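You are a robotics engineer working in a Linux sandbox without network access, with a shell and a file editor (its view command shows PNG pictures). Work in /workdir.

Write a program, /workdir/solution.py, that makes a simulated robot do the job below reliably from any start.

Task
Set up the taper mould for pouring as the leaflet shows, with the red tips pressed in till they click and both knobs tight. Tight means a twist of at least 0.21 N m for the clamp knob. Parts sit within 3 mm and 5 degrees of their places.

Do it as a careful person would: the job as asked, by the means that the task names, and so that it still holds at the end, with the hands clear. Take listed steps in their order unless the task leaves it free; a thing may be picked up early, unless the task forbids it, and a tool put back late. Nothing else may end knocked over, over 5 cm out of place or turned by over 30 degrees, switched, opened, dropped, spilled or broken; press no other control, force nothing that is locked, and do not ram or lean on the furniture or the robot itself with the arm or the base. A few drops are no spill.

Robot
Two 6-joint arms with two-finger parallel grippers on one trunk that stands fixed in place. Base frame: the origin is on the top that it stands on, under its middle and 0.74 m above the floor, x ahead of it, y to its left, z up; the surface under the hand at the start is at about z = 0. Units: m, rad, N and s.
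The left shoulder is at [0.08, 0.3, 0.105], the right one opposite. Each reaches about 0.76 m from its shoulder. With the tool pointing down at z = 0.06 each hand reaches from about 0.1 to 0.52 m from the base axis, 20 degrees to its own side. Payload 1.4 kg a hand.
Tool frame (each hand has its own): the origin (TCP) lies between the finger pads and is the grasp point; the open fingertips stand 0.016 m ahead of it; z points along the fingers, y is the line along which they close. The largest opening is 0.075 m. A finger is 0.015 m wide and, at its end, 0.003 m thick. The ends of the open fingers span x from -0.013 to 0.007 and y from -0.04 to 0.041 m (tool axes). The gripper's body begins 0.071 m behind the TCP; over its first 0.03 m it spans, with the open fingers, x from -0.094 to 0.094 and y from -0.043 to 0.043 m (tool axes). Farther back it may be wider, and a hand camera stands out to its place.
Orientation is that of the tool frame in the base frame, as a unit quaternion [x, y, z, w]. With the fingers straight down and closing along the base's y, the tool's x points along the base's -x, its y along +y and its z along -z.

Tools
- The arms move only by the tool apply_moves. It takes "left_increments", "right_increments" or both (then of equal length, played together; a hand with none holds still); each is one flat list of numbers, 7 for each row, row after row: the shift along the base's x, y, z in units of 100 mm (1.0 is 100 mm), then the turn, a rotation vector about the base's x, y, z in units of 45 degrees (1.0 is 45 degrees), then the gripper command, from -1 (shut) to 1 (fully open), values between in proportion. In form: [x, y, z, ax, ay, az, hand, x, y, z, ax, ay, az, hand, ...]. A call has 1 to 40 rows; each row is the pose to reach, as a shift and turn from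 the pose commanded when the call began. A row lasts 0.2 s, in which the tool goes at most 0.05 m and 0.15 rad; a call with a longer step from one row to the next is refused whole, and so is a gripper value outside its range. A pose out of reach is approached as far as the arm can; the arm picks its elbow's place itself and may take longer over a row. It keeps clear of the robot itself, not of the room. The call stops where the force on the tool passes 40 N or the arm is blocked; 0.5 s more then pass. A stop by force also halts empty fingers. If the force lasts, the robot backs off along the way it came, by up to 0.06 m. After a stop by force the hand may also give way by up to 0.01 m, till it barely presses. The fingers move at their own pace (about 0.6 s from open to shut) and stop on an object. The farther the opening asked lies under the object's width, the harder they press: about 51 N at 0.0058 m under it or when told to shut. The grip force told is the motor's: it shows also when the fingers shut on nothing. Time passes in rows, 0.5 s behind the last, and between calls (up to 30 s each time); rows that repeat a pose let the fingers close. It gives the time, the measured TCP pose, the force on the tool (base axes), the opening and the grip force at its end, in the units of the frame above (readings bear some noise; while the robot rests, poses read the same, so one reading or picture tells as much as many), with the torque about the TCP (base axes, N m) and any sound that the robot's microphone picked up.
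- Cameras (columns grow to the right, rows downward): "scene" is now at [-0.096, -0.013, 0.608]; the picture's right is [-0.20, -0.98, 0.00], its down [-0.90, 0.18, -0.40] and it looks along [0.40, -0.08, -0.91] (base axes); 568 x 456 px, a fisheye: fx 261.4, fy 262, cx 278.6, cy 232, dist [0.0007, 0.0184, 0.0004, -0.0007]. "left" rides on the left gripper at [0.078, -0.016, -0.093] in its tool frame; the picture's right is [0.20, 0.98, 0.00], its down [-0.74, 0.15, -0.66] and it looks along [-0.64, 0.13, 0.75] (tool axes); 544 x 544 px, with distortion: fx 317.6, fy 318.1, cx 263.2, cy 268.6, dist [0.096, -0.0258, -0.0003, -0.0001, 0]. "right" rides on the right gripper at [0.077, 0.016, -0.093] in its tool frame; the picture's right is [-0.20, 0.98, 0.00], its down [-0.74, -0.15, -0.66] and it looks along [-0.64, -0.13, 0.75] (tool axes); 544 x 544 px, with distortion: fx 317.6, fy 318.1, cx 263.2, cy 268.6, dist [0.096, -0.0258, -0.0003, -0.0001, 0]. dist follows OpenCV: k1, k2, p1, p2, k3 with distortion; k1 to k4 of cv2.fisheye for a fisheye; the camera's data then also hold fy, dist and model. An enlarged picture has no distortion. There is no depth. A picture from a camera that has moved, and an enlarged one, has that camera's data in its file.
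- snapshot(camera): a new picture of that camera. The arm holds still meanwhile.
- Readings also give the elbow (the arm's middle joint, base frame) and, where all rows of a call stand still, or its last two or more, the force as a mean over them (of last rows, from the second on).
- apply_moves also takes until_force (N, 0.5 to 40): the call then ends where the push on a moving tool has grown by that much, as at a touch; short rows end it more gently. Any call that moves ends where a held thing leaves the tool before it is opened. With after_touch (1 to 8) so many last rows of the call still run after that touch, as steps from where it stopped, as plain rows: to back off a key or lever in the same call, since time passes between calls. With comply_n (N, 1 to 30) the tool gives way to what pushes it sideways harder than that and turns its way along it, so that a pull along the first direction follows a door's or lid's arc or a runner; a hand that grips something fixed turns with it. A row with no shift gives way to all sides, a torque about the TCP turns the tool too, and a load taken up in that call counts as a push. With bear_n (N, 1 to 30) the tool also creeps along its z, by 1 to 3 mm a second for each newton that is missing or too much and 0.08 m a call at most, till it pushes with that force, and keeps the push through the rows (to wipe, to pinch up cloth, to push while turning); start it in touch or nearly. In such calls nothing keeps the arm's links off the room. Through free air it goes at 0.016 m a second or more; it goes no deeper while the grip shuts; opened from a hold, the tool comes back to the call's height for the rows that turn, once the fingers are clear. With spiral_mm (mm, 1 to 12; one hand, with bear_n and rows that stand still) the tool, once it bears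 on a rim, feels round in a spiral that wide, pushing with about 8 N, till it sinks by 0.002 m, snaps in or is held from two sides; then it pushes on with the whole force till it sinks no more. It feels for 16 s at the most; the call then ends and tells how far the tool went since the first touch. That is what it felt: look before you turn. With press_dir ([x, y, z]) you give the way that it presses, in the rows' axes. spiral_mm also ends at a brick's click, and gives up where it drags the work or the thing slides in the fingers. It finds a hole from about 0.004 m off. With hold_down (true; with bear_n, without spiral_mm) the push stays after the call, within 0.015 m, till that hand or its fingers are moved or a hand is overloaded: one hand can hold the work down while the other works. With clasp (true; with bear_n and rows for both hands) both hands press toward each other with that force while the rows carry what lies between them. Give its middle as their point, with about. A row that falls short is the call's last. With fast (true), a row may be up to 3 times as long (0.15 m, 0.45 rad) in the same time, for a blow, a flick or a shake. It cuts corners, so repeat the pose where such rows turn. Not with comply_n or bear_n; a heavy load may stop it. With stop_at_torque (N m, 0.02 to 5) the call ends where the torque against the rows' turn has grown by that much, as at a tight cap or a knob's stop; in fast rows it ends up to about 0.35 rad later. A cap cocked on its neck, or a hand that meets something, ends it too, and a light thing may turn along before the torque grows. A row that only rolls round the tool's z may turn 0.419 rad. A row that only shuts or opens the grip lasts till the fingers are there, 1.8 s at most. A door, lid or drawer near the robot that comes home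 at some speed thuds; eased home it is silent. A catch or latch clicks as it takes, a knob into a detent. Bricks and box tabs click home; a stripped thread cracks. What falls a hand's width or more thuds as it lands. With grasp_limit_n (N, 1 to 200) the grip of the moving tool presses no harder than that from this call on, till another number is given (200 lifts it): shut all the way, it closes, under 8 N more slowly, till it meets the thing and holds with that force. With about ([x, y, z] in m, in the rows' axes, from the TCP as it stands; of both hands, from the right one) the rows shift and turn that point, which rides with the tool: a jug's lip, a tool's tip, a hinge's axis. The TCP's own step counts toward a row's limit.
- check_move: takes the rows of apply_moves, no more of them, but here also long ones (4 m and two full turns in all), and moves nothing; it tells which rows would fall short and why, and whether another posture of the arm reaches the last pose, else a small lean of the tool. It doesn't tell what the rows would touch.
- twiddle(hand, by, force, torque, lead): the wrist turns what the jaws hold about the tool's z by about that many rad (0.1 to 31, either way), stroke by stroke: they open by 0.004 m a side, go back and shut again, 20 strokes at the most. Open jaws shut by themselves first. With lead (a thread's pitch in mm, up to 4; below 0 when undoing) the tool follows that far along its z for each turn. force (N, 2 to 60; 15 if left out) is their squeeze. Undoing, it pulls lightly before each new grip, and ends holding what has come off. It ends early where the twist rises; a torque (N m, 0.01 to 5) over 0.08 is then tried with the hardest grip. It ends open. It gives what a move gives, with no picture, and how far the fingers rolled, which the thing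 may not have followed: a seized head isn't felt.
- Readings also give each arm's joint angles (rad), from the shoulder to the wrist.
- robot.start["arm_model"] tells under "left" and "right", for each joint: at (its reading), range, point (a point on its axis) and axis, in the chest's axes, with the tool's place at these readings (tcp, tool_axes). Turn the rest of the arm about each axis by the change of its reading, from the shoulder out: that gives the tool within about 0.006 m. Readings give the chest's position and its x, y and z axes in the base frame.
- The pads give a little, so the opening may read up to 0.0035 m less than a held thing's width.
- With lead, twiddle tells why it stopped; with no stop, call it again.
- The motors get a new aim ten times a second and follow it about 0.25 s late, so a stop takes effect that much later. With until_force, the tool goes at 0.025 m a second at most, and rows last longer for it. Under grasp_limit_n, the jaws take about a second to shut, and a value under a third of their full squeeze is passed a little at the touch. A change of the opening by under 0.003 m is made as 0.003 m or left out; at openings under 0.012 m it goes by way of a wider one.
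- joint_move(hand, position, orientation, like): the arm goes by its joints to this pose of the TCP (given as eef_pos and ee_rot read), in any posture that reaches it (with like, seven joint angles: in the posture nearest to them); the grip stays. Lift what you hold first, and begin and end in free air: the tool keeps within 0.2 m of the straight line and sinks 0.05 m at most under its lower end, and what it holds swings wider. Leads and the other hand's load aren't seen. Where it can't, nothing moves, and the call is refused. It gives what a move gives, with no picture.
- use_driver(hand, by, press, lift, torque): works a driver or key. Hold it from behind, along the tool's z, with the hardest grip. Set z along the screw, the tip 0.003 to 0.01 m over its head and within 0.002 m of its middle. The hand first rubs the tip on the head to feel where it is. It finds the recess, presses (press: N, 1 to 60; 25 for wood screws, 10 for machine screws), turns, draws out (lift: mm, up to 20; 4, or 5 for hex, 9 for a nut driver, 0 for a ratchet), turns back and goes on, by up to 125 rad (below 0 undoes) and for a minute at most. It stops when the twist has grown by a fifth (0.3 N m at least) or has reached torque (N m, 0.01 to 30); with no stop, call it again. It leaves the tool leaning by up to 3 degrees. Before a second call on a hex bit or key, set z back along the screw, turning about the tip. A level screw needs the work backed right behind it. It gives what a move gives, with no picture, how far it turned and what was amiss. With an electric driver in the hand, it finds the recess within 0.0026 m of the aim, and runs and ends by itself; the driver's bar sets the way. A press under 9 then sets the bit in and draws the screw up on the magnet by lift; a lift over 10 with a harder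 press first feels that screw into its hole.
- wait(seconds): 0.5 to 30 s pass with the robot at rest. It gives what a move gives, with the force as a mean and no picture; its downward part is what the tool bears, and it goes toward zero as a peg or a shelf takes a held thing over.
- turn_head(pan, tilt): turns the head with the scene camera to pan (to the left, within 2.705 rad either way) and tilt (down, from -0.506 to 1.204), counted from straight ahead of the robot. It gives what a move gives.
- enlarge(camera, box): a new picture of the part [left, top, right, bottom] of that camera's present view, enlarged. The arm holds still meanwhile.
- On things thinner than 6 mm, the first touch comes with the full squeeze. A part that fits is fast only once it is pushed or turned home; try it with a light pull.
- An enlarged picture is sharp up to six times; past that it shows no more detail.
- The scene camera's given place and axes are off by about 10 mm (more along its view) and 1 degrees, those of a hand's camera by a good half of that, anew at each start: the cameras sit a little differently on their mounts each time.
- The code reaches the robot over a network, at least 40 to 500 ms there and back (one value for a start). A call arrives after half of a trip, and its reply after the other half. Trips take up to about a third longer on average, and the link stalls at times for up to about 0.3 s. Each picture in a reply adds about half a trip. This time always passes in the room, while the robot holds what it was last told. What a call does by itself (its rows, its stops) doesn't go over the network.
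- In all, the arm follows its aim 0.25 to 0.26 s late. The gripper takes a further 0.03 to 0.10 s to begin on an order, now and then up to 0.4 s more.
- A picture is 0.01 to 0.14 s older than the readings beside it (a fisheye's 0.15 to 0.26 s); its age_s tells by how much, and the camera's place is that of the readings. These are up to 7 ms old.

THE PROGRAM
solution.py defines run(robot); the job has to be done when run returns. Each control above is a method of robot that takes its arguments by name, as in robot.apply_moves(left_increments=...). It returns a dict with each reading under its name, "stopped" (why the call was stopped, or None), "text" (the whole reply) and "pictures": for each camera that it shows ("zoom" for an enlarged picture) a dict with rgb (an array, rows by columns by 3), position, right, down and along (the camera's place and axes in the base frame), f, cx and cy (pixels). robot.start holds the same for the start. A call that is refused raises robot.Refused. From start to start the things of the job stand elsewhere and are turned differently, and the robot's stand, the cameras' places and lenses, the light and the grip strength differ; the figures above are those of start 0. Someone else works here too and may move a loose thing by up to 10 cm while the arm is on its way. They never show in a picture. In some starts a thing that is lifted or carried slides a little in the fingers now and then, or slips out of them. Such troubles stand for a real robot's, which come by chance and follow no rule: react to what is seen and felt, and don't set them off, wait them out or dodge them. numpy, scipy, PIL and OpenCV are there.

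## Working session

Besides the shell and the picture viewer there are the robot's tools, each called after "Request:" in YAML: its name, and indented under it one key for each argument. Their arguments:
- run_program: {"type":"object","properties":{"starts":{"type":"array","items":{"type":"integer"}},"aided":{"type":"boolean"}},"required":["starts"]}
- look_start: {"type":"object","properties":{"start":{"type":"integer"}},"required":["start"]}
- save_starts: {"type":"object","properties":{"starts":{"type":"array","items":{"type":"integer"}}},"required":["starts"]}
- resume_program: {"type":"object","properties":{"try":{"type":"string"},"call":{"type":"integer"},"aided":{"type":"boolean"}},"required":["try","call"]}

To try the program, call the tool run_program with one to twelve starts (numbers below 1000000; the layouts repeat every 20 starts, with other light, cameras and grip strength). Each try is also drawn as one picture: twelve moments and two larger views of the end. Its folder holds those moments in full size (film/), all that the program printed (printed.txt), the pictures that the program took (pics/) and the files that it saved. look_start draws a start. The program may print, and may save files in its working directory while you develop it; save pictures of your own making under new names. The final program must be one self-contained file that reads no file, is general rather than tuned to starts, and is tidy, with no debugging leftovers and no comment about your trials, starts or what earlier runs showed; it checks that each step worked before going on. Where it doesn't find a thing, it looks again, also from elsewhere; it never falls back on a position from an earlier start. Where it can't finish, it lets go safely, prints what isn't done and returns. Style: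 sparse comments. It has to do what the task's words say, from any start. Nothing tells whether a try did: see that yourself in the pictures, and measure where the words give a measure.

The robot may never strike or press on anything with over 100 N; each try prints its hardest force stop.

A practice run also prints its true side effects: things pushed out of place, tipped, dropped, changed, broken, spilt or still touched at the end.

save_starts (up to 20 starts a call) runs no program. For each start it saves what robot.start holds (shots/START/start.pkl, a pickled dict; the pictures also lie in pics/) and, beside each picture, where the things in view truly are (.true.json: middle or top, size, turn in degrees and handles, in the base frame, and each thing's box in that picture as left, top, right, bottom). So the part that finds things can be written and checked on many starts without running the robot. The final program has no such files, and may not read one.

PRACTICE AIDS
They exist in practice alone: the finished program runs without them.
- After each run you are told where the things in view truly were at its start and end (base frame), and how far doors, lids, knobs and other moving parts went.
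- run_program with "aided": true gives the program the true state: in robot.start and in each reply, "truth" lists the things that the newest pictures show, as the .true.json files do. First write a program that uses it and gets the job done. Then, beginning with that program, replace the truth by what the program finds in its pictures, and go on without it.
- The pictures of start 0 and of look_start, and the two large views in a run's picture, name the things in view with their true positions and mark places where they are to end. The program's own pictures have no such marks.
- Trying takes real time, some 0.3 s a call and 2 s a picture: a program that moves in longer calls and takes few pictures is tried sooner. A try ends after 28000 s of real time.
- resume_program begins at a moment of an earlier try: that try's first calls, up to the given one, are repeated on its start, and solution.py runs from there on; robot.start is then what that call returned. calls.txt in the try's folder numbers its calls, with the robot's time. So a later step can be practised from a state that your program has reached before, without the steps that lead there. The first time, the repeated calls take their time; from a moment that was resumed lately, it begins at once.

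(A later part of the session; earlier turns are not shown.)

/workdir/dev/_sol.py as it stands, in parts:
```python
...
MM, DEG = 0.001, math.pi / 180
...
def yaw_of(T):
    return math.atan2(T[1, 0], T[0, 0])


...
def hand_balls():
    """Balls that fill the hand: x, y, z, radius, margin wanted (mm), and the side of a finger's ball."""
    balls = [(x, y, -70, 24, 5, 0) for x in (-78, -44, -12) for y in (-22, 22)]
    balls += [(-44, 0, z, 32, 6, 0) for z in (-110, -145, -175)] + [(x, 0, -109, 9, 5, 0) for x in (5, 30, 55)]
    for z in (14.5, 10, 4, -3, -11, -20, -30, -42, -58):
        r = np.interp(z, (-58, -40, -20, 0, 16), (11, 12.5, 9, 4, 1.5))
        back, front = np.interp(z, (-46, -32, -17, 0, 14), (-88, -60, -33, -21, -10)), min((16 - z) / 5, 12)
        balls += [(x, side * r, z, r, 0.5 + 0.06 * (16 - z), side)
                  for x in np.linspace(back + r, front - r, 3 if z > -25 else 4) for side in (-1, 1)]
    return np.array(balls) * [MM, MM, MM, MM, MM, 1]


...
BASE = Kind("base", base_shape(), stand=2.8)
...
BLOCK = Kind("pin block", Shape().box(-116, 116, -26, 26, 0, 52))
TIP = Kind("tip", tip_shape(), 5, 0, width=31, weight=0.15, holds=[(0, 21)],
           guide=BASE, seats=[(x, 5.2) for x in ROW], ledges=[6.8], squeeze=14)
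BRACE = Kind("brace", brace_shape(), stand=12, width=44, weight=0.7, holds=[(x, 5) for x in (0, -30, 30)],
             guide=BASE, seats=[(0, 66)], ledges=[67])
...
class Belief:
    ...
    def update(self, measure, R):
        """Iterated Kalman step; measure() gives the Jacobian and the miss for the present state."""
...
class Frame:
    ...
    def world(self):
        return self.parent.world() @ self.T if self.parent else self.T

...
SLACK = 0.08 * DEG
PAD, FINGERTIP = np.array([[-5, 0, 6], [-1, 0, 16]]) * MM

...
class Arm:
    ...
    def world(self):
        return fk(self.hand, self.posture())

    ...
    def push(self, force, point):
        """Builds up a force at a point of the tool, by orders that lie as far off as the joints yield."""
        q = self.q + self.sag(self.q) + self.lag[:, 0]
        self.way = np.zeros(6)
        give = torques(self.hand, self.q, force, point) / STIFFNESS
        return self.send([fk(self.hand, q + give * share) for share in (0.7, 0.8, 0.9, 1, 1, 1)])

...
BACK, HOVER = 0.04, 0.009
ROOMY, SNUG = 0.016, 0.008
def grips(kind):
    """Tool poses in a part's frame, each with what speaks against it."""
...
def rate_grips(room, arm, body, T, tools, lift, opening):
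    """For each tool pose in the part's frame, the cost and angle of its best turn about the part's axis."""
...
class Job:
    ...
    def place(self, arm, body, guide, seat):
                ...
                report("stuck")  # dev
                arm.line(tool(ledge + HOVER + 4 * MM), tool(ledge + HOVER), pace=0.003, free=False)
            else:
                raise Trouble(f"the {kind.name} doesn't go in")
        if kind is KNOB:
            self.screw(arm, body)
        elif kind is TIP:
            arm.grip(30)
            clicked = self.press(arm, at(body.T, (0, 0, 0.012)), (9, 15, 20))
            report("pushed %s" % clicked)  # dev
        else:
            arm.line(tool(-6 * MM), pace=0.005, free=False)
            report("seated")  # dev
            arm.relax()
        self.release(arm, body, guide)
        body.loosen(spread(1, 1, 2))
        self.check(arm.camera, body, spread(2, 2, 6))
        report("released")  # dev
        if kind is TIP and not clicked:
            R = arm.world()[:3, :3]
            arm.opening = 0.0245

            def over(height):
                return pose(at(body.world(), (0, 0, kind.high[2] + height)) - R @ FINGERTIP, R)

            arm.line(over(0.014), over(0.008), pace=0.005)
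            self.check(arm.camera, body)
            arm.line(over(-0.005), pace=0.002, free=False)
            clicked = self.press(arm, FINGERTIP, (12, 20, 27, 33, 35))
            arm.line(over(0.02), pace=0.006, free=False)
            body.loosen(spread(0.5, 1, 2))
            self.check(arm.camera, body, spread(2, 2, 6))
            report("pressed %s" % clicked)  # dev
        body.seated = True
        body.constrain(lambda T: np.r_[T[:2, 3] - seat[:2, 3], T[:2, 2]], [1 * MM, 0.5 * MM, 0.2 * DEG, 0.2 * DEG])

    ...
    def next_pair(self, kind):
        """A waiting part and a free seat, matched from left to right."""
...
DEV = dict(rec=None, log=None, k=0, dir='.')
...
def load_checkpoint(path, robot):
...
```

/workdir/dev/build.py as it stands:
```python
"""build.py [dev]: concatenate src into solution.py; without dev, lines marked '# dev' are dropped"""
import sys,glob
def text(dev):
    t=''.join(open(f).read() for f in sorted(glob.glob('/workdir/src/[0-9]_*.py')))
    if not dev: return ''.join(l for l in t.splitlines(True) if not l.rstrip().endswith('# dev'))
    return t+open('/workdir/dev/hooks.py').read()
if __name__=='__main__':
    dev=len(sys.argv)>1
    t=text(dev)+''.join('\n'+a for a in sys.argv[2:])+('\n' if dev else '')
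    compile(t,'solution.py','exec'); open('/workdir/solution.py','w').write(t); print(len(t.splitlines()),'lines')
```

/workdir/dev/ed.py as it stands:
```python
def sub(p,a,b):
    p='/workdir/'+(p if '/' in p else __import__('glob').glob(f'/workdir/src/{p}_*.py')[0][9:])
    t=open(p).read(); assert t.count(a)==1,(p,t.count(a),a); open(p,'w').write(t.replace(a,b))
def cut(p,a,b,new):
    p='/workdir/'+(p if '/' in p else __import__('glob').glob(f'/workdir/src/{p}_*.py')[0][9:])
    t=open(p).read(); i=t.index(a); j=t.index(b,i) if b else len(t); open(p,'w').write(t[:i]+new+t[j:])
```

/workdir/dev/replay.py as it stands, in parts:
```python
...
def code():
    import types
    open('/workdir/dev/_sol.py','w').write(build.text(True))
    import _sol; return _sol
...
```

View /workdir/pics/m.png

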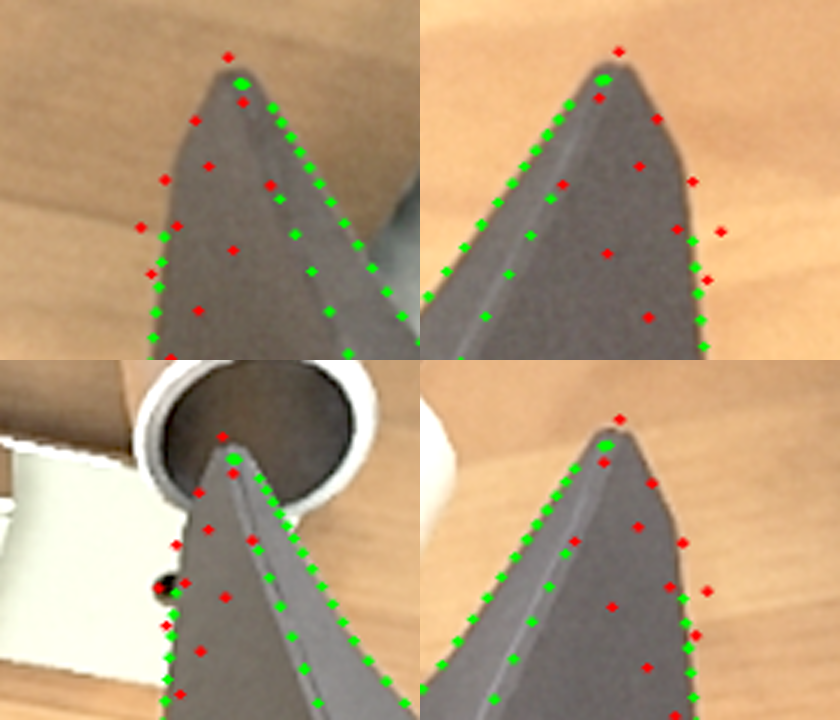

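```bash
cd /workdir/dev
python3 - <<'E'
from ed import *
sub('1',"(-88, -60, -33, -21, -10)), min((16 - z) / 5, 12)","(-88, -60, -33, -20, -8)), 8 - 0.08 * z")
sub('4',"PAD, FINGERTIP = np.array([[-5, 0, 6], [-1, 0, 16]]) * MM","PAD = np.array([-1, 0, 6]) * MM")
sub('2',"holds=[(0, 21)],\n           guide=BASE, seats=[(x, 5.2)","holds=[(0, 23.5)],\n           guide=BASE, seats=[(x, 5.2)")
cut('7',"        if kind is TIP and not clicked:","        body.seated = True","")
sub('7',"(9, 15, 20))","(13, 21, 28, 33))")
E
cat replay.py; cat > t_p.py <<'E'
from replay import *
S=code(); globals().update({k:v for k,v in S.__dict__.items() if not k.startswith('__')}); DEV['dir']='/workdir/rp'
job=load_checkpoint('/workdir/runs/018_start14/cp0179.pkl',None); room=job.room
body,guide,seat=job.next_pair(BRACE); print(body.T[:3,3],yaw_of(body.T)/DEG,guide.T[:3,3],yaw_of(guide.T)/DEG)
tools,costs=zip(*grips(BRACE))
for arm in room.arms:
    arm.calibrated=True
    print(arm.hand,np.array(rate_grips(room,arm,body,body.world(),tools,BRACE.draw,BRACE.width+ROOMY))[:,0].reshape(3,-1))
    print(np.array(rate_grips(room,arm,body,guide.world()@seat,tools,BRACE.ledges[0]+HOVER+.01,BRACE.width+SNUG))[:,0].reshape(3,-1))
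E
python3 t_p.py
```

```text
"""replay.py RUN: feeds a recorded run's replies to the present code (valid while the calls are the same)"""
import sys,os,glob,shutil; sys.path.insert(0,'/workdir/dev')
import rec,build,cv2
class End(BaseException): pass
class Replay:
    replay=True
    class Refused(Exception): pass
    def __init__(s,run): s.log=rec.load(run); s.k=0; s.start=s.get()
    def get(s):
        r=dict(s.log[s.k]['r']); r['pictures']={c:dict(p,rgb=cv2.imread(p['file'])[...,::-1].copy()) for c,p in r['pictures'].items() if os.path.exists(p.get('file',''))}; s.k+=1; return r
    def __getattr__(s,name):
        def g(**kw):
            if s.k>=len(s.log) or s.log[s.k]['name']!=name: raise End(f'call {s.k}: {name}')
            return s.get()
        return g
def code():
    import types
    open('/workdir/dev/_sol.py','w').write(build.text(True))
    import _sol; return _sol
if __name__=='__main__':
    S=code(); shutil.rmtree('/workdir/rp',ignore_errors=True); os.makedirs('/workdir/rp'); S.DEV['dir']='/workdir/rp'
    for a in sys.argv[2:]: exec(a,S.__dict__)
    try: S.run(Replay(sys.argv[1]))
    except End as e: print('replay ended at',e)
[ 0.48 -0.17  0.01] 86.45762973360644 [0.31 0.05 0.  ] 96.12389849596961
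left [[inf inf inf inf inf inf inf]
 [inf inf inf inf inf inf inf]
 [inf inf inf inf inf inf inf]]
[[ inf  inf 0.96  inf  inf  inf  inf]
 [ inf  inf 2.8   inf  inf  inf  inf]
 [ inf  inf 1.21 0.13  inf  inf  inf]]
right [[2.69 3.24 2.45 2.3   inf  inf  inf]
 [3.   2.86 2.43 2.38  inf  inf  inf]
 [2.49 2.95 2.53 2.26  inf  inf  inf]]
[[inf inf inf inf inf inf inf]
 [inf inf inf inf inf inf inf]
 [inf inf inf inf inf inf inf]]
```

```bash
cd /workdir && python3 dev/build.py dev 'OPT=dict(until="tip",draw=False)'
```

```text
1617 lines
```

Request:
run_program:
  starts: [0,1,2,3,4,5,6,7,8,9]
  aided: true

```text
start 0: the program ran to its end; ended at 21 s after 25 calls; force stops 0; side effects: none; picture: runs/019_start0/film.png
truly, at the start (base frame, m): mould base middle [0.249, -0.202, 0.068], turned -90.0 degrees; mould tube middle [0.33, 0.218, 0.06], turned -93.0 degrees; mould tube middle [0.327, 0.17, 0.06], turned -93.0 degrees; mould tube middle [0.325, 0.123, 0.06], turned -93.0 degrees; wick pin middle [0.261, -0.5, 0.085], turned -87.0 degrees; mould tube middle [0.323, 0.075, 0.06], turned -93.0 degrees; wick pin middle [0.263, -0.545, 0.085], turned -87.0 degrees; mould tube middle [0.32, 0.027, 0.06], turned -93.0 degrees; wick pin middle [0.265, -0.589, 0.085], turned -87.0 degrees; tube brace middle [0.441, -0.369, 0.017], turned -86.0 degrees; pouring trough middle [0.432, 0.024, 0.014], turned -96.0 degrees; wick bridge middle [0.357, -0.219, 0.006], turned -91.0 degrees; mould tip middle [0.309, 0.338, 0.012], turned 142.0 degrees; mould tip middle [0.219, 0.109, 0.012], turned -159.0 degrees; mould tip middle [0.081, 0.119, 0.012], turned -46.0 degrees; mould tip middle [0.141, -0.113, 0.012], turned 107.0 degrees
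truly, at the end (base frame, m): mould base middle [0.249, -0.202, 0.068], turned -90.0 degrees; mould tube middle [0.33, 0.218, 0.06], turned -93.0 degrees; wick pin middle [0.256, -0.41, 0.085], turned -87.0 degrees; mould tube middle [0.327, 0.17, 0.06], turned -93.0 degrees; wick pin middle [0.259, -0.455, 0.085], turned -87.0 degrees; mould tube middle [0.325, 0.123, 0.06], turned -93.0 degrees; wick pin middle [0.261, -0.5, 0.085], turned -87.0 degrees; mould tube middle [0.323, 0.075, 0.06], turned -93.0 degrees; wick pin middle [0.263, -0.545, 0.085], turned -87.0 degrees; mould tube middle [0.32, 0.027, 0.06], turned -93.0 degrees; wick pin middle [0.265, -0.589, 0.085], turned -87.0 degrees; tube brace middle [0.441, -0.369, 0.017], turned -86.0 degrees; pouring trough middle [0.432, 0.024, 0.014], turned -96.0 degrees; wick bridge middle [0.357, -0.219, 0.006], turned -91.0 degrees; mould tip middle [0.309, 0.338, 0.012], turned 142.0 degrees; mould tip middle [0.219, 0.109, 0.012], turned -159.0 degrees
Not done: until tip

start 1: the program ran to its end; ended at 28 s after 25 calls; force stops 0; side effects: none; picture: runs/019_start1/film.png
truly, at the start (base frame, m): mould base middle [0.336, -0.047, 0.068], turned -88.0 degrees; mould tube middle [0.327, 0.418, 0.06], turned -87.0 degrees; wick pin middle [0.38, -0.27, 0.085], turned -96.0 degrees; mould tube middle [0.33, 0.37, 0.06], turned -87.0 degrees; wick pin middle [0.379, -0.312, 0.085], turned -114.0 degrees; mould tube middle [0.332, 0.322, 0.06], turned -87.0 degrees; wick pin middle [0.381, -0.358, 0.085], turned -91.0 degrees; mould tube middle [0.335, 0.274, 0.06], turned -87.0 degrees; wick pin middle [0.38, -0.403, 0.085], turned -91.0 degrees; mould tube middle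 [0.338, 0.226, 0.06], turned -87.0 degrees; tube brace middle [0.463, -0.304, 0.017], turned -93.0 degrees; pouring trough middle [0.468, 0.168, 0.014], turned 87.0 degrees; wick bridge middle [0.408, -0.048, 0.006], turned -90.0 degrees; mould tip middle [0.208, 0.342, 0.012], turned 87.0 degrees; mould tip middle [0.118, 0.183, 0.012], turned 125.0 degrees; mould tip middle [0.222, -0.012, 0.012], turned 106.0 degrees
truly, at the end (base frame, m): mould base middle [0.336, -0.047, 0.068], turned -88.0 degrees; mould tube middle [0.327, 0.418, 0.06], turned -87.0 degrees; wick pin middle [0.38, -0.27, 0.085], turned -96.0 degrees; mould tube middle [0.33, 0.37, 0.06], turned -87.0 degrees; wick pin middle [0.379, -0.312, 0.085], turned -114.0 degrees; mould tube middle [0.332, 0.322, 0.06], turned -87.0 degrees; wick pin middle [0.381, -0.358, 0.085], turned -91.0 degrees; mould tube middle [0.335, 0.274, 0.06], turned -87.0 degrees; wick pin middle [0.38, -0.403, 0.085], turned -91.0 degrees; mould tube middle [0.338, 0.226, 0.06], turned -87.0 degrees; wick pin middle [0.379, -0.448, 0.085], turned -91.0 degrees; tube brace middle [0.463, -0.304, 0.017], turned -93.0 degrees; pouring trough middle [0.468, 0.168, 0.014], turned 87.0 degrees; wick bridge middle [0.408, -0.048, 0.006], turned -90.0 degrees; mould tip middle [0.208, 0.342, 0.012], turned 87.0 degrees; mould tip middle [0.118, 0.183, 0.012], turned 125.0 degrees
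Not done: until tip

start 2: the program ran to its end; ended at 23 s after 27 calls; force stops 0; side effects: none; picture: runs/019_start2/film.png
truly, at the start (base frame, m): mould base middle [0.346, 0.062, 0.068], turned -92.0 degrees; mould tube middle [0.286, 0.485, 0.06], turned -67.0 degrees; wick pin middle [0.388, -0.159, 0.085], turned -86.0 degrees; mould tube middle [0.304, 0.441, 0.06], turned -67.0 degrees; wick pin middle [0.39, -0.204, 0.085], turned -86.0 degrees; mould tube middle [0.323, 0.396, 0.06], turned -67.0 degrees; wick pin middle [0.393, -0.249, 0.085], turned -86.0 degrees; mould tube middle [0.342, 0.352, 0.06], turned -67.0 degrees; wick pin middle [0.396, -0.294, 0.085], turned -86.0 degrees; mould tube middle [0.36, 0.308, 0.06], turned -67.0 degrees; wick pin middle [0.399, -0.339, 0.085], turned -86.0 degrees; tube brace middle [0.49, -0.14, 0.017], turned -89.0 degrees; pouring trough middle [0.484, 0.262, 0.014], turned -97.0 degrees; wick bridge middle [0.142, 0.125, 0.006], turned -22.0 degrees; mould tip middle [0.107, 0.476, 0.012], turned -177.0 degrees; mould tip middle [0.161, 0.35, 0.012], turned 57.0 degrees
truly, at the end (base frame, m): mould base middle [0.346, 0.062, 0.068], turned -92.0 degrees; mould tube middle [0.286, 0.485, 0.06], turned -67.0 degrees; wick pin middle [0.388, -0.159, 0.085], turned -86.0 degrees; mould tube middle [0.304, 0.441, 0.06], turned -67.0 degrees; wick pin middle [0.39, -0.204, 0.085], turned -86.0 degrees; mould tube middle [0.323, 0.396, 0.06], turned -67.0 degrees; wick pin middle [0.393, -0.249, 0.085], turned -86.0 degrees; mould tube middle [0.342, 0.352, 0.06], turned -67.0 degrees; wick pin middle [0.396, -0.294, 0.085], turned -86.0 degrees; mould tube middle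 [0.36, 0.308, 0.06], turned -67.0 degrees; wick pin middle [0.399, -0.339, 0.085], turned -86.0 degrees; tube brace middle [0.49, -0.14, 0.017], turned -89.0 degrees; pouring trough middle [0.484, 0.262, 0.014], turned -97.0 degrees; wick bridge middle [0.142, 0.125, 0.006], turned -22.0 degrees; mould tip middle [0.107, 0.476, 0.012], turned -177.0 degrees; mould tip middle [0.161, 0.35, 0.012], turned 57.0 degrees
Not done: until tip

start 3: the program ran to its end; ended at 33 s after 39 calls; force stops 0; side effects: none; picture: runs/019_start3/film.png
truly, at the start (base frame, m): mould base middle [0.349, 0.146, 0.068], turned -90.0 degrees; mould tube middle [0.332, 0.552, 0.06], turned -100.0 degrees; wick pin middle [0.401, -0.078, 0.085], turned -92.0 degrees; wick pin middle [0.399, -0.123, 0.085], turned -92.0 degrees; wick pin middle [0.397, -0.168, 0.085], turned -92.0 degrees; mould tube middle [0.308, 0.41, 0.06], turned -100.0 degrees; wick pin middle [0.395, -0.213, 0.085], turned -92.0 degrees; mould tube middle [0.3, 0.363, 0.06], turned -100.0 degrees; wick pin middle [0.394, -0.258, 0.085], turned -92.0 degrees; tube brace middle [0.478, -0.033, 0.017], turned -90.0 degrees; pouring trough middle [0.464, 0.33, 0.014], turned -85.0 degrees; wick bridge middle [0.244, 0.14, 0.006], turned -96.0 degrees; mould tip middle [0.102, 0.519, 0.012], turned -139.0 degrees; mould tip middle [0.19, 0.566, 0.012], turned -77.0 degrees; mould tip middle [0.234, 0.335, 0.012], turned -24.0 degrees; mould tip middle [0.156, 0.113, 0.012], turned -23.0 degrees
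truly, at the end (base frame, m): mould base middle [0.349, 0.146, 0.068], turned -90.0 degrees; mould tube middle [0.332, 0.552, 0.06], turned -100.0 degrees; wick pin middle [0.401, -0.078, 0.085], turned -92.0 degrees; mould tube middle [0.324, 0.505, 0.06], turned -100.0 degrees; wick pin middle [0.399, -0.123, 0.085], turned -92.0 degrees; mould tube middle [0.316, 0.457, 0.06], turned -100.0 degrees; wick pin middle [0.397, -0.168, 0.085], turned -92.0 degrees; mould tube middle [0.308, 0.41, 0.06], turned -100.0 degrees; wick pin middle [0.395, -0.213, 0.085], turned -92.0 degrees; mould tube middle [0.3, 0.363, 0.06], turned -100.0 degrees; wick pin middle [0.394, -0.258, 0.085], turned -92.0 degrees; tube brace middle [0.478, -0.033, 0.017], turned -90.0 degrees; pouring trough middle [0.464, 0.33, 0.014], turned -85.0 degrees; wick bridge middle [0.244, 0.14, 0.006], turned -96.0 degrees; mould tip middle [0.102, 0.519, 0.012], turned -139.0 degrees; mould tip middle [0.474, 0.585, 0.012], turned -11.0 degrees
Not done: until tip

start 4: the program ran to its end; ended at 30 s after 28 calls; force stops 0; side effects: none; picture: runs/019_start4/film.png
truly, at the start (base frame, m): mould base middle [0.284, 0.054, 0.068], turned -88.0 degrees; mould tube middle [0.378, 0.469, 0.06], turned -85.0 degrees; wick pin middle [0.325, -0.166, 0.085], turned -73.0 degrees; mould tube middle [0.382, 0.421, 0.06], turned -85.0 degrees; wick pin middle [0.338, -0.209, 0.085], turned -73.0 degrees; mould tube middle [0.387, 0.373, 0.06], turned -85.0 degrees; wick pin middle [0.351, -0.252, 0.085], turned -73.0 degrees; mould tube middle [0.391, 0.325, 0.06], turned -85.0 degrees; wick pin middle [0.364, -0.295, 0.085], turned -73.0 degrees; mould tube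 middle [0.395, 0.277, 0.06], turned -85.0 degrees; wick pin middle [0.377, -0.338, 0.085], turned -73.0 degrees; tube brace middle [0.487, -0.082, 0.017], turned -86.0 degrees; pouring trough middle [0.469, 0.274, 0.014], turned -93.0 degrees; wick bridge middle [0.186, -0.097, 0.006], turned -90.0 degrees; mould tip middle [0.271, 0.572, 0.012], turned -65.0 degrees; mould tip middle [0.181, 0.173, 0.012], turned 161.0 degrees
truly, at the end (base frame, m): mould base middle [0.284, 0.054, 0.068], turned -88.0 degrees; mould tube middle [0.378, 0.469, 0.06], turned -85.0 degrees; wick pin middle [0.325, -0.166, 0.085], turned -73.0 degrees; mould tube middle [0.382, 0.421, 0.06], turned -85.0 degrees; wick pin middle [0.338, -0.209, 0.085], turned -73.0 degrees; mould tube middle [0.387, 0.373, 0.06], turned -85.0 degrees; wick pin middle [0.351, -0.252, 0.085], turned -73.0 degrees; mould tube middle [0.391, 0.325, 0.06], turned -85.0 degrees; wick pin middle [0.364, -0.295, 0.085], turned -73.0 degrees; mould tube middle [0.395, 0.277, 0.06], turned -85.0 degrees; wick pin middle [0.377, -0.338, 0.085], turned -73.0 degrees; tube brace middle [0.487, -0.082, 0.017], turned -86.0 degrees; pouring trough middle [0.469, 0.274, 0.014], turned -93.0 degrees; wick bridge middle [0.186, -0.097, 0.006], turned -90.0 degrees; mould tip middle [0.271, 0.572, 0.012], turned -65.0 degrees; mould tip middle [0.181, 0.173, 0.012], turned 161.0 degrees
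Not done: until tip

start 5: the program ran to its end; ended at 24 s after 25 calls; force stops 0; side effects: none; picture: runs/019_start5/film.png
truly, at the start (base frame, m): mould base middle [0.267, -0.19, 0.068], turned -88.0 degrees; mould tube middle [0.345, 0.236, 0.06], turned -103.0 degrees; mould tube middle [0.334, 0.189, 0.06], turned -103.0 degrees; mould tube middle [0.323, 0.142, 0.06], turned -103.0 degrees; mould tube middle [0.312, 0.095, 0.06], turned -103.0 degrees; mould tube middle [0.302, 0.049, 0.06], turned -103.0 degrees; wick pin middle [0.259, -0.59, 0.085], turned -120.0 degrees; tube brace middle [0.439, -0.377, 0.017], turned -90.0 degrees; pouring trough middle [0.445, -0.022, 0.014], turned -92.0 degrees; wick bridge middle [0.348, -0.261, 0.006], turned -94.0 degrees; mould tip middle [0.531, 0.063, 0.012], turned -54.0 degrees; mould tip middle [0.081, -0.12, 0.012], turned -179.0 degrees; mould tip middle [0.172, 0.13, 0.012], turned -75.0 degrees; mould tip middle [0.183, -0.185, 0.012], turned 108.0 degrees; mould tip middle [0.169, -0.275, 0.012], turned 167.0 degrees; clamp knob middle [0.089, -0.574, 0.013], turned 72.0 degrees
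truly, at the end (base frame, m): mould base middle [0.267, -0.19, 0.068], turned -88.0 degrees; mould tube middle [0.345, 0.236, 0.06], turned -103.0 degrees; wick pin middle [0.348, -0.434, 0.085], turned -120.0 degrees; mould tube middle [0.334, 0.189, 0.06], turned -103.0 degrees; wick pin middle [0.326, -0.473, 0.085], turned -120.0 degrees; mould tube middle [0.323, 0.142, 0.06], turned -103.0 degrees; wick pin middle [0.304, -0.512, 0.085], turned -120.0 degrees; mould tube middle [0.312, 0.095, 0.06], turned -103.0 degrees; wick pin middle [0.282, -0.551, 0.085], turned -120.0 degrees; mould tube middle [0.302, 0.049, 0.06], turned -103.0 degrees; wick pin middle [0.259, -0.59, 0.085], turned -120.0 degrees; tube brace middle [0.439, -0.377, 0.017], turned -90.0 degrees; pouring trough middle [0.445, -0.022, 0.014], turned -92.0 degrees; wick bridge middle [0.348, -0.261, 0.006], turned -94.0 degrees; mould tip middle [0.531, 0.063, 0.012], turned -54.0 degrees; mould tip middle [0.081, -0.12, 0.012], turned -179.0 degrees
Not done: until tip

start 6: the program ran to its end; ended at 25 s after 26 calls; force stops 0; side effects: none; picture: runs/019_start6/film.png
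truly, at the start (base frame, m): mould base middle [0.303, -0.053, 0.068], turned -93.0 degrees; mould tube middle [0.394, 0.386, 0.06], turned -90.0 degrees; wick pin middle [0.33, -0.275, 0.085], turned -79.0 degrees; mould tube middle [0.394, 0.338, 0.06], turned -90.0 degrees; wick pin middle [0.339, -0.319, 0.085], turned -79.0 degrees; mould tube middle [0.394, 0.29, 0.06], turned -90.0 degrees; wick pin middle [0.347, -0.363, 0.085], turned -79.0 degrees; mould tube middle [0.394, 0.242, 0.06], turned -90.0 degrees; wick pin middle [0.355, -0.408, 0.085], turned -79.0 degrees; mould tube middle [0.394, 0.194, 0.06], turned -90.0 degrees; tube brace middle [0.501, -0.26, 0.017], turned -89.0 degrees; pouring trough middle [0.476, 0.134, 0.014], turned -95.0 degrees; wick bridge middle [0.408, -0.083, 0.006], turned -91.0 degrees; mould tip middle [0.084, 0.166, 0.012], turned -43.0 degrees; mould tip middle [0.387, 0.123, 0.012], turned -173.0 degrees; mould tip middle [0.363, 0.456, 0.012], turned -163.0 degrees
truly, at the end (base frame, m): mould base middle [0.303, -0.053, 0.068], turned -93.0 degrees; mould tube middle [0.394, 0.386, 0.06], turned -90.0 degrees; wick pin middle [0.33, -0.275, 0.085], turned -79.0 degrees; mould tube middle [0.394, 0.338, 0.06], turned -90.0 degrees; wick pin middle [0.339, -0.319, 0.085], turned -79.0 degrees; mould tube middle [0.394, 0.29, 0.06], turned -90.0 degrees; wick pin middle [0.347, -0.363, 0.085], turned -79.0 degrees; mould tube middle [0.394, 0.242, 0.06], turned -90.0 degrees; wick pin middle [0.355, -0.408, 0.085], turned -79.0 degrees; mould tube middle [0.394, 0.194, 0.06], turned -90.0 degrees; wick pin middle [0.364, -0.452, 0.085], turned -79.0 degrees; tube brace middle [0.501, -0.26, 0.017], turned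 -89.0 degrees; pouring trough middle [0.476, 0.134, 0.014], turned -95.0 degrees; wick bridge middle [0.408, -0.083, 0.006], turned -91.0 degrees; mould tip middle [0.084, 0.166, 0.012], turned -43.0 degrees; mould tip middle [0.387, 0.123, 0.012], turned -173.0 degrees
Not done: until tip

start 7: the program ran to its end; ended at 35 s after 25 calls; force stops 0; side effects: none; picture: runs/019_start7/film.png
truly, at the start (base frame, m): mould base middle [0.263, 0.041, 0.068], turned -93.0 degrees; mould tube middle [0.377, 0.32, 0.06], turned -93.0 degrees; wick pin middle [0.399, -0.257, 0.085], turned -104.0 degrees; mould tube middle [0.375, 0.272, 0.06], turned -93.0 degrees; wick pin middle [0.388, -0.3, 0.085], turned -104.0 degrees; mould tube middle [0.373, 0.224, 0.06], turned -93.0 degrees; wick pin middle [0.377, -0.344, 0.085], turned -104.0 degrees; mould tube middle [0.371, 0.177, 0.06], turned -93.0 degrees; mould tube middle [0.368, 0.129, 0.06], turned -93.0 degrees; wick pin middle [0.355, -0.431, 0.085], turned -104.0 degrees; tube brace middle [0.479, -0.196, 0.017], turned -91.0 degrees; pouring trough middle [0.47, 0.158, 0.014], turned -90.0 degrees; wick bridge middle [0.387, -0.045, 0.006], turned -84.0 degrees; mould tip middle [0.266, 0.329, 0.012], turned -59.0 degrees; mould tip middle [0.117, 0.122, 0.012], turned -25.0 degrees; mould tip middle [0.521, 0.368, 0.012], turned 7.0 degrees
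truly, at the end (base frame, m): mould base middle [0.263, 0.041, 0.068], turned -93.0 degrees; mould tube middle [0.377, 0.32, 0.06], turned -93.0 degrees; wick pin middle [0.399, -0.257, 0.085], turned -104.0 degrees; mould tube middle [0.375, 0.272, 0.06], turned -93.0 degrees; wick pin middle [0.388, -0.3, 0.085], turned -104.0 degrees; mould tube middle [0.373, 0.224, 0.06], turned -93.0 degrees; wick pin middle [0.377, -0.344, 0.085], turned -104.0 degrees; mould tube middle [0.371, 0.177, 0.06], turned -93.0 degrees; wick pin middle [0.366, -0.387, 0.085], turned -104.0 degrees; mould tube middle [0.368, 0.129, 0.06], turned -93.0 degrees; wick pin middle [0.355, -0.431, 0.085], turned -104.0 degrees; tube brace middle [0.479, -0.196, 0.017], turned -91.0 degrees; pouring trough middle [0.47, 0.158, 0.014], turned -90.0 degrees; wick bridge middle [0.387, -0.045, 0.006], turned -84.0 degrees; mould tip middle [0.266, 0.329, 0.012], turned -59.0 degrees; mould tip middle [0.117, 0.122, 0.012], turned -25.0 degrees
Not done: until tip

start 8: the program ran to its end; ended at 40 s after 44 calls; force stops 0; side effects: none; picture: runs/019_start8/film.png
truly, at the start (base frame, m): mould base middle [0.335, 0.055, 0.068], turned -88.0 degrees; wick pin middle [0.335, -0.177, 0.085], turned -73.0 degrees; mould tube middle [0.389, 0.468, 0.06], turned -93.0 degrees; wick pin middle [0.348, -0.22, 0.085], turned -73.0 degrees; mould tube middle [0.387, 0.42, 0.06], turned -93.0 degrees; wick pin middle [0.361, -0.263, 0.085], turned -73.0 degrees; mould tube middle [0.385, 0.372, 0.06], turned -93.0 degrees; wick pin middle [0.375, -0.306, 0.085], turned -73.0 degrees; mould tube middle [0.383, 0.324, 0.06], turned -91.0 degrees; wick pin middle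 [0.388, -0.349, 0.085], turned -73.0 degrees; tube brace middle [0.475, -0.166, 0.017], turned -91.0 degrees; pouring trough middle [0.475, 0.232, 0.014], turned -92.0 degrees; wick bridge middle [0.143, 0.015, 0.006], turned -91.0 degrees; mould tip middle [0.484, 0.487, 0.012], turned 140.0 degrees; mould tip middle [0.304, 0.296, 0.012], turned 63.0 degrees; mould tip middle [0.18, 0.246, 0.012], turned 87.0 degrees
truly, at the end (base frame, m): mould base middle [0.335, 0.055, 0.068], turned -88.0 degrees; mould tube middle [0.391, 0.516, 0.06], turned -93.0 degrees; wick pin middle [0.335, -0.177, 0.085], turned -73.0 degrees; mould tube middle [0.389, 0.468, 0.06], turned -93.0 degrees; wick pin middle [0.348, -0.22, 0.085], turned -73.0 degrees; mould tube middle [0.387, 0.42, 0.06], turned -93.0 degrees; wick pin middle [0.361, -0.263, 0.085], turned -73.0 degrees; mould tube middle [0.385, 0.372, 0.06], turned -93.0 degrees; wick pin middle [0.375, -0.306, 0.085], turned -73.0 degrees; mould tube middle [0.383, 0.324, 0.06], turned -92.0 degrees; wick pin middle [0.388, -0.349, 0.085], turned -73.0 degrees; tube brace middle [0.475, -0.166, 0.017], turned -91.0 degrees; pouring trough middle [0.475, 0.232, 0.014], turned -92.0 degrees; wick bridge middle [0.143, 0.015, 0.006], turned -91.0 degrees; mould tip middle [0.207, 0.45, 0.012], turned -11.0 degrees; mould tip middle [0.484, 0.487, 0.012], turned 140.0 degrees
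Not done: until tip

start 9: the program ran to its end; ended at 31 s after 25 calls; force stops 0; side effects: none; picture: runs/019_start9/film.png
truly, at the start (base frame, m): mould base middle [0.301, -0.042, 0.068], turned 91.0 degrees; mould tube middle [0.401, 0.395, 0.06], turned -91.0 degrees; wick pin middle [0.318, -0.338, 0.085], turned -68.0 degrees; mould tube middle [0.4, 0.347, 0.06], turned -91.0 degrees; wick pin middle [0.335, -0.379, 0.085], turned -68.0 degrees; mould tube middle [0.399, 0.299, 0.06], turned -91.0 degrees; wick pin middle [0.352, -0.421, 0.085], turned -68.0 degrees; mould tube middle [0.398, 0.251, 0.06], turned -91.0 degrees; mould tube middle [0.396, 0.203, 0.06], turned -91.0 degrees; tube brace middle [0.482, -0.239, 0.017], turned -89.0 degrees; pouring trough middle [0.473, 0.153, 0.014], turned -91.0 degrees; wick bridge middle [0.404, 0.046, 0.006], turned -92.0 degrees; mould tip middle [0.168, 0.23, 0.012], turned 93.0 degrees; mould tip middle [0.316, 0.353, 0.012], turned 118.0 degrees; mould tip middle [0.234, 0.303, 0.012], turned 87.0 degrees; mould tip middle [0.311, 0.411, 0.012], turned -33.0 degrees
truly, at the end (base frame, m): mould base middle [0.301, -0.042, 0.068], turned 91.0 degrees; mould tube middle [0.401, 0.395, 0.06], turned -91.0 degrees; wick pin middle [0.318, -0.338, 0.085], turned -68.0 degrees; mould tube middle [0.4, 0.347, 0.06], turned -91.0 degrees; wick pin middle [0.335, -0.379, 0.085], turned -68.0 degrees; mould tube middle [0.399, 0.299, 0.06], turned -91.0 degrees; wick pin middle [0.352, -0.421, 0.085], turned -68.0 degrees; mould tube middle [0.398, 0.251, 0.06], turned -91.0 degrees; wick pin middle [0.368, -0.463, 0.085], turned -68.0 degrees; mould tube middle [0.396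, 0.203, 0.06], turned -91.0 degrees; wick pin middle [0.385, -0.505, 0.085], turned -68.0 degrees; tube brace middle [0.482, -0.239, 0.017], turned -89.0 degrees; pouring trough middle [0.473, 0.153, 0.014], turned -91.0 degrees; wick bridge middle [0.404, 0.046, 0.006], turned -92.0 degrees; mould tip middle [0.168, 0.23, 0.012], turned 93.0 degrees; mould tip middle [0.316, 0.353, 0.012], turned 118.0 degrees
Not done: until tip
```

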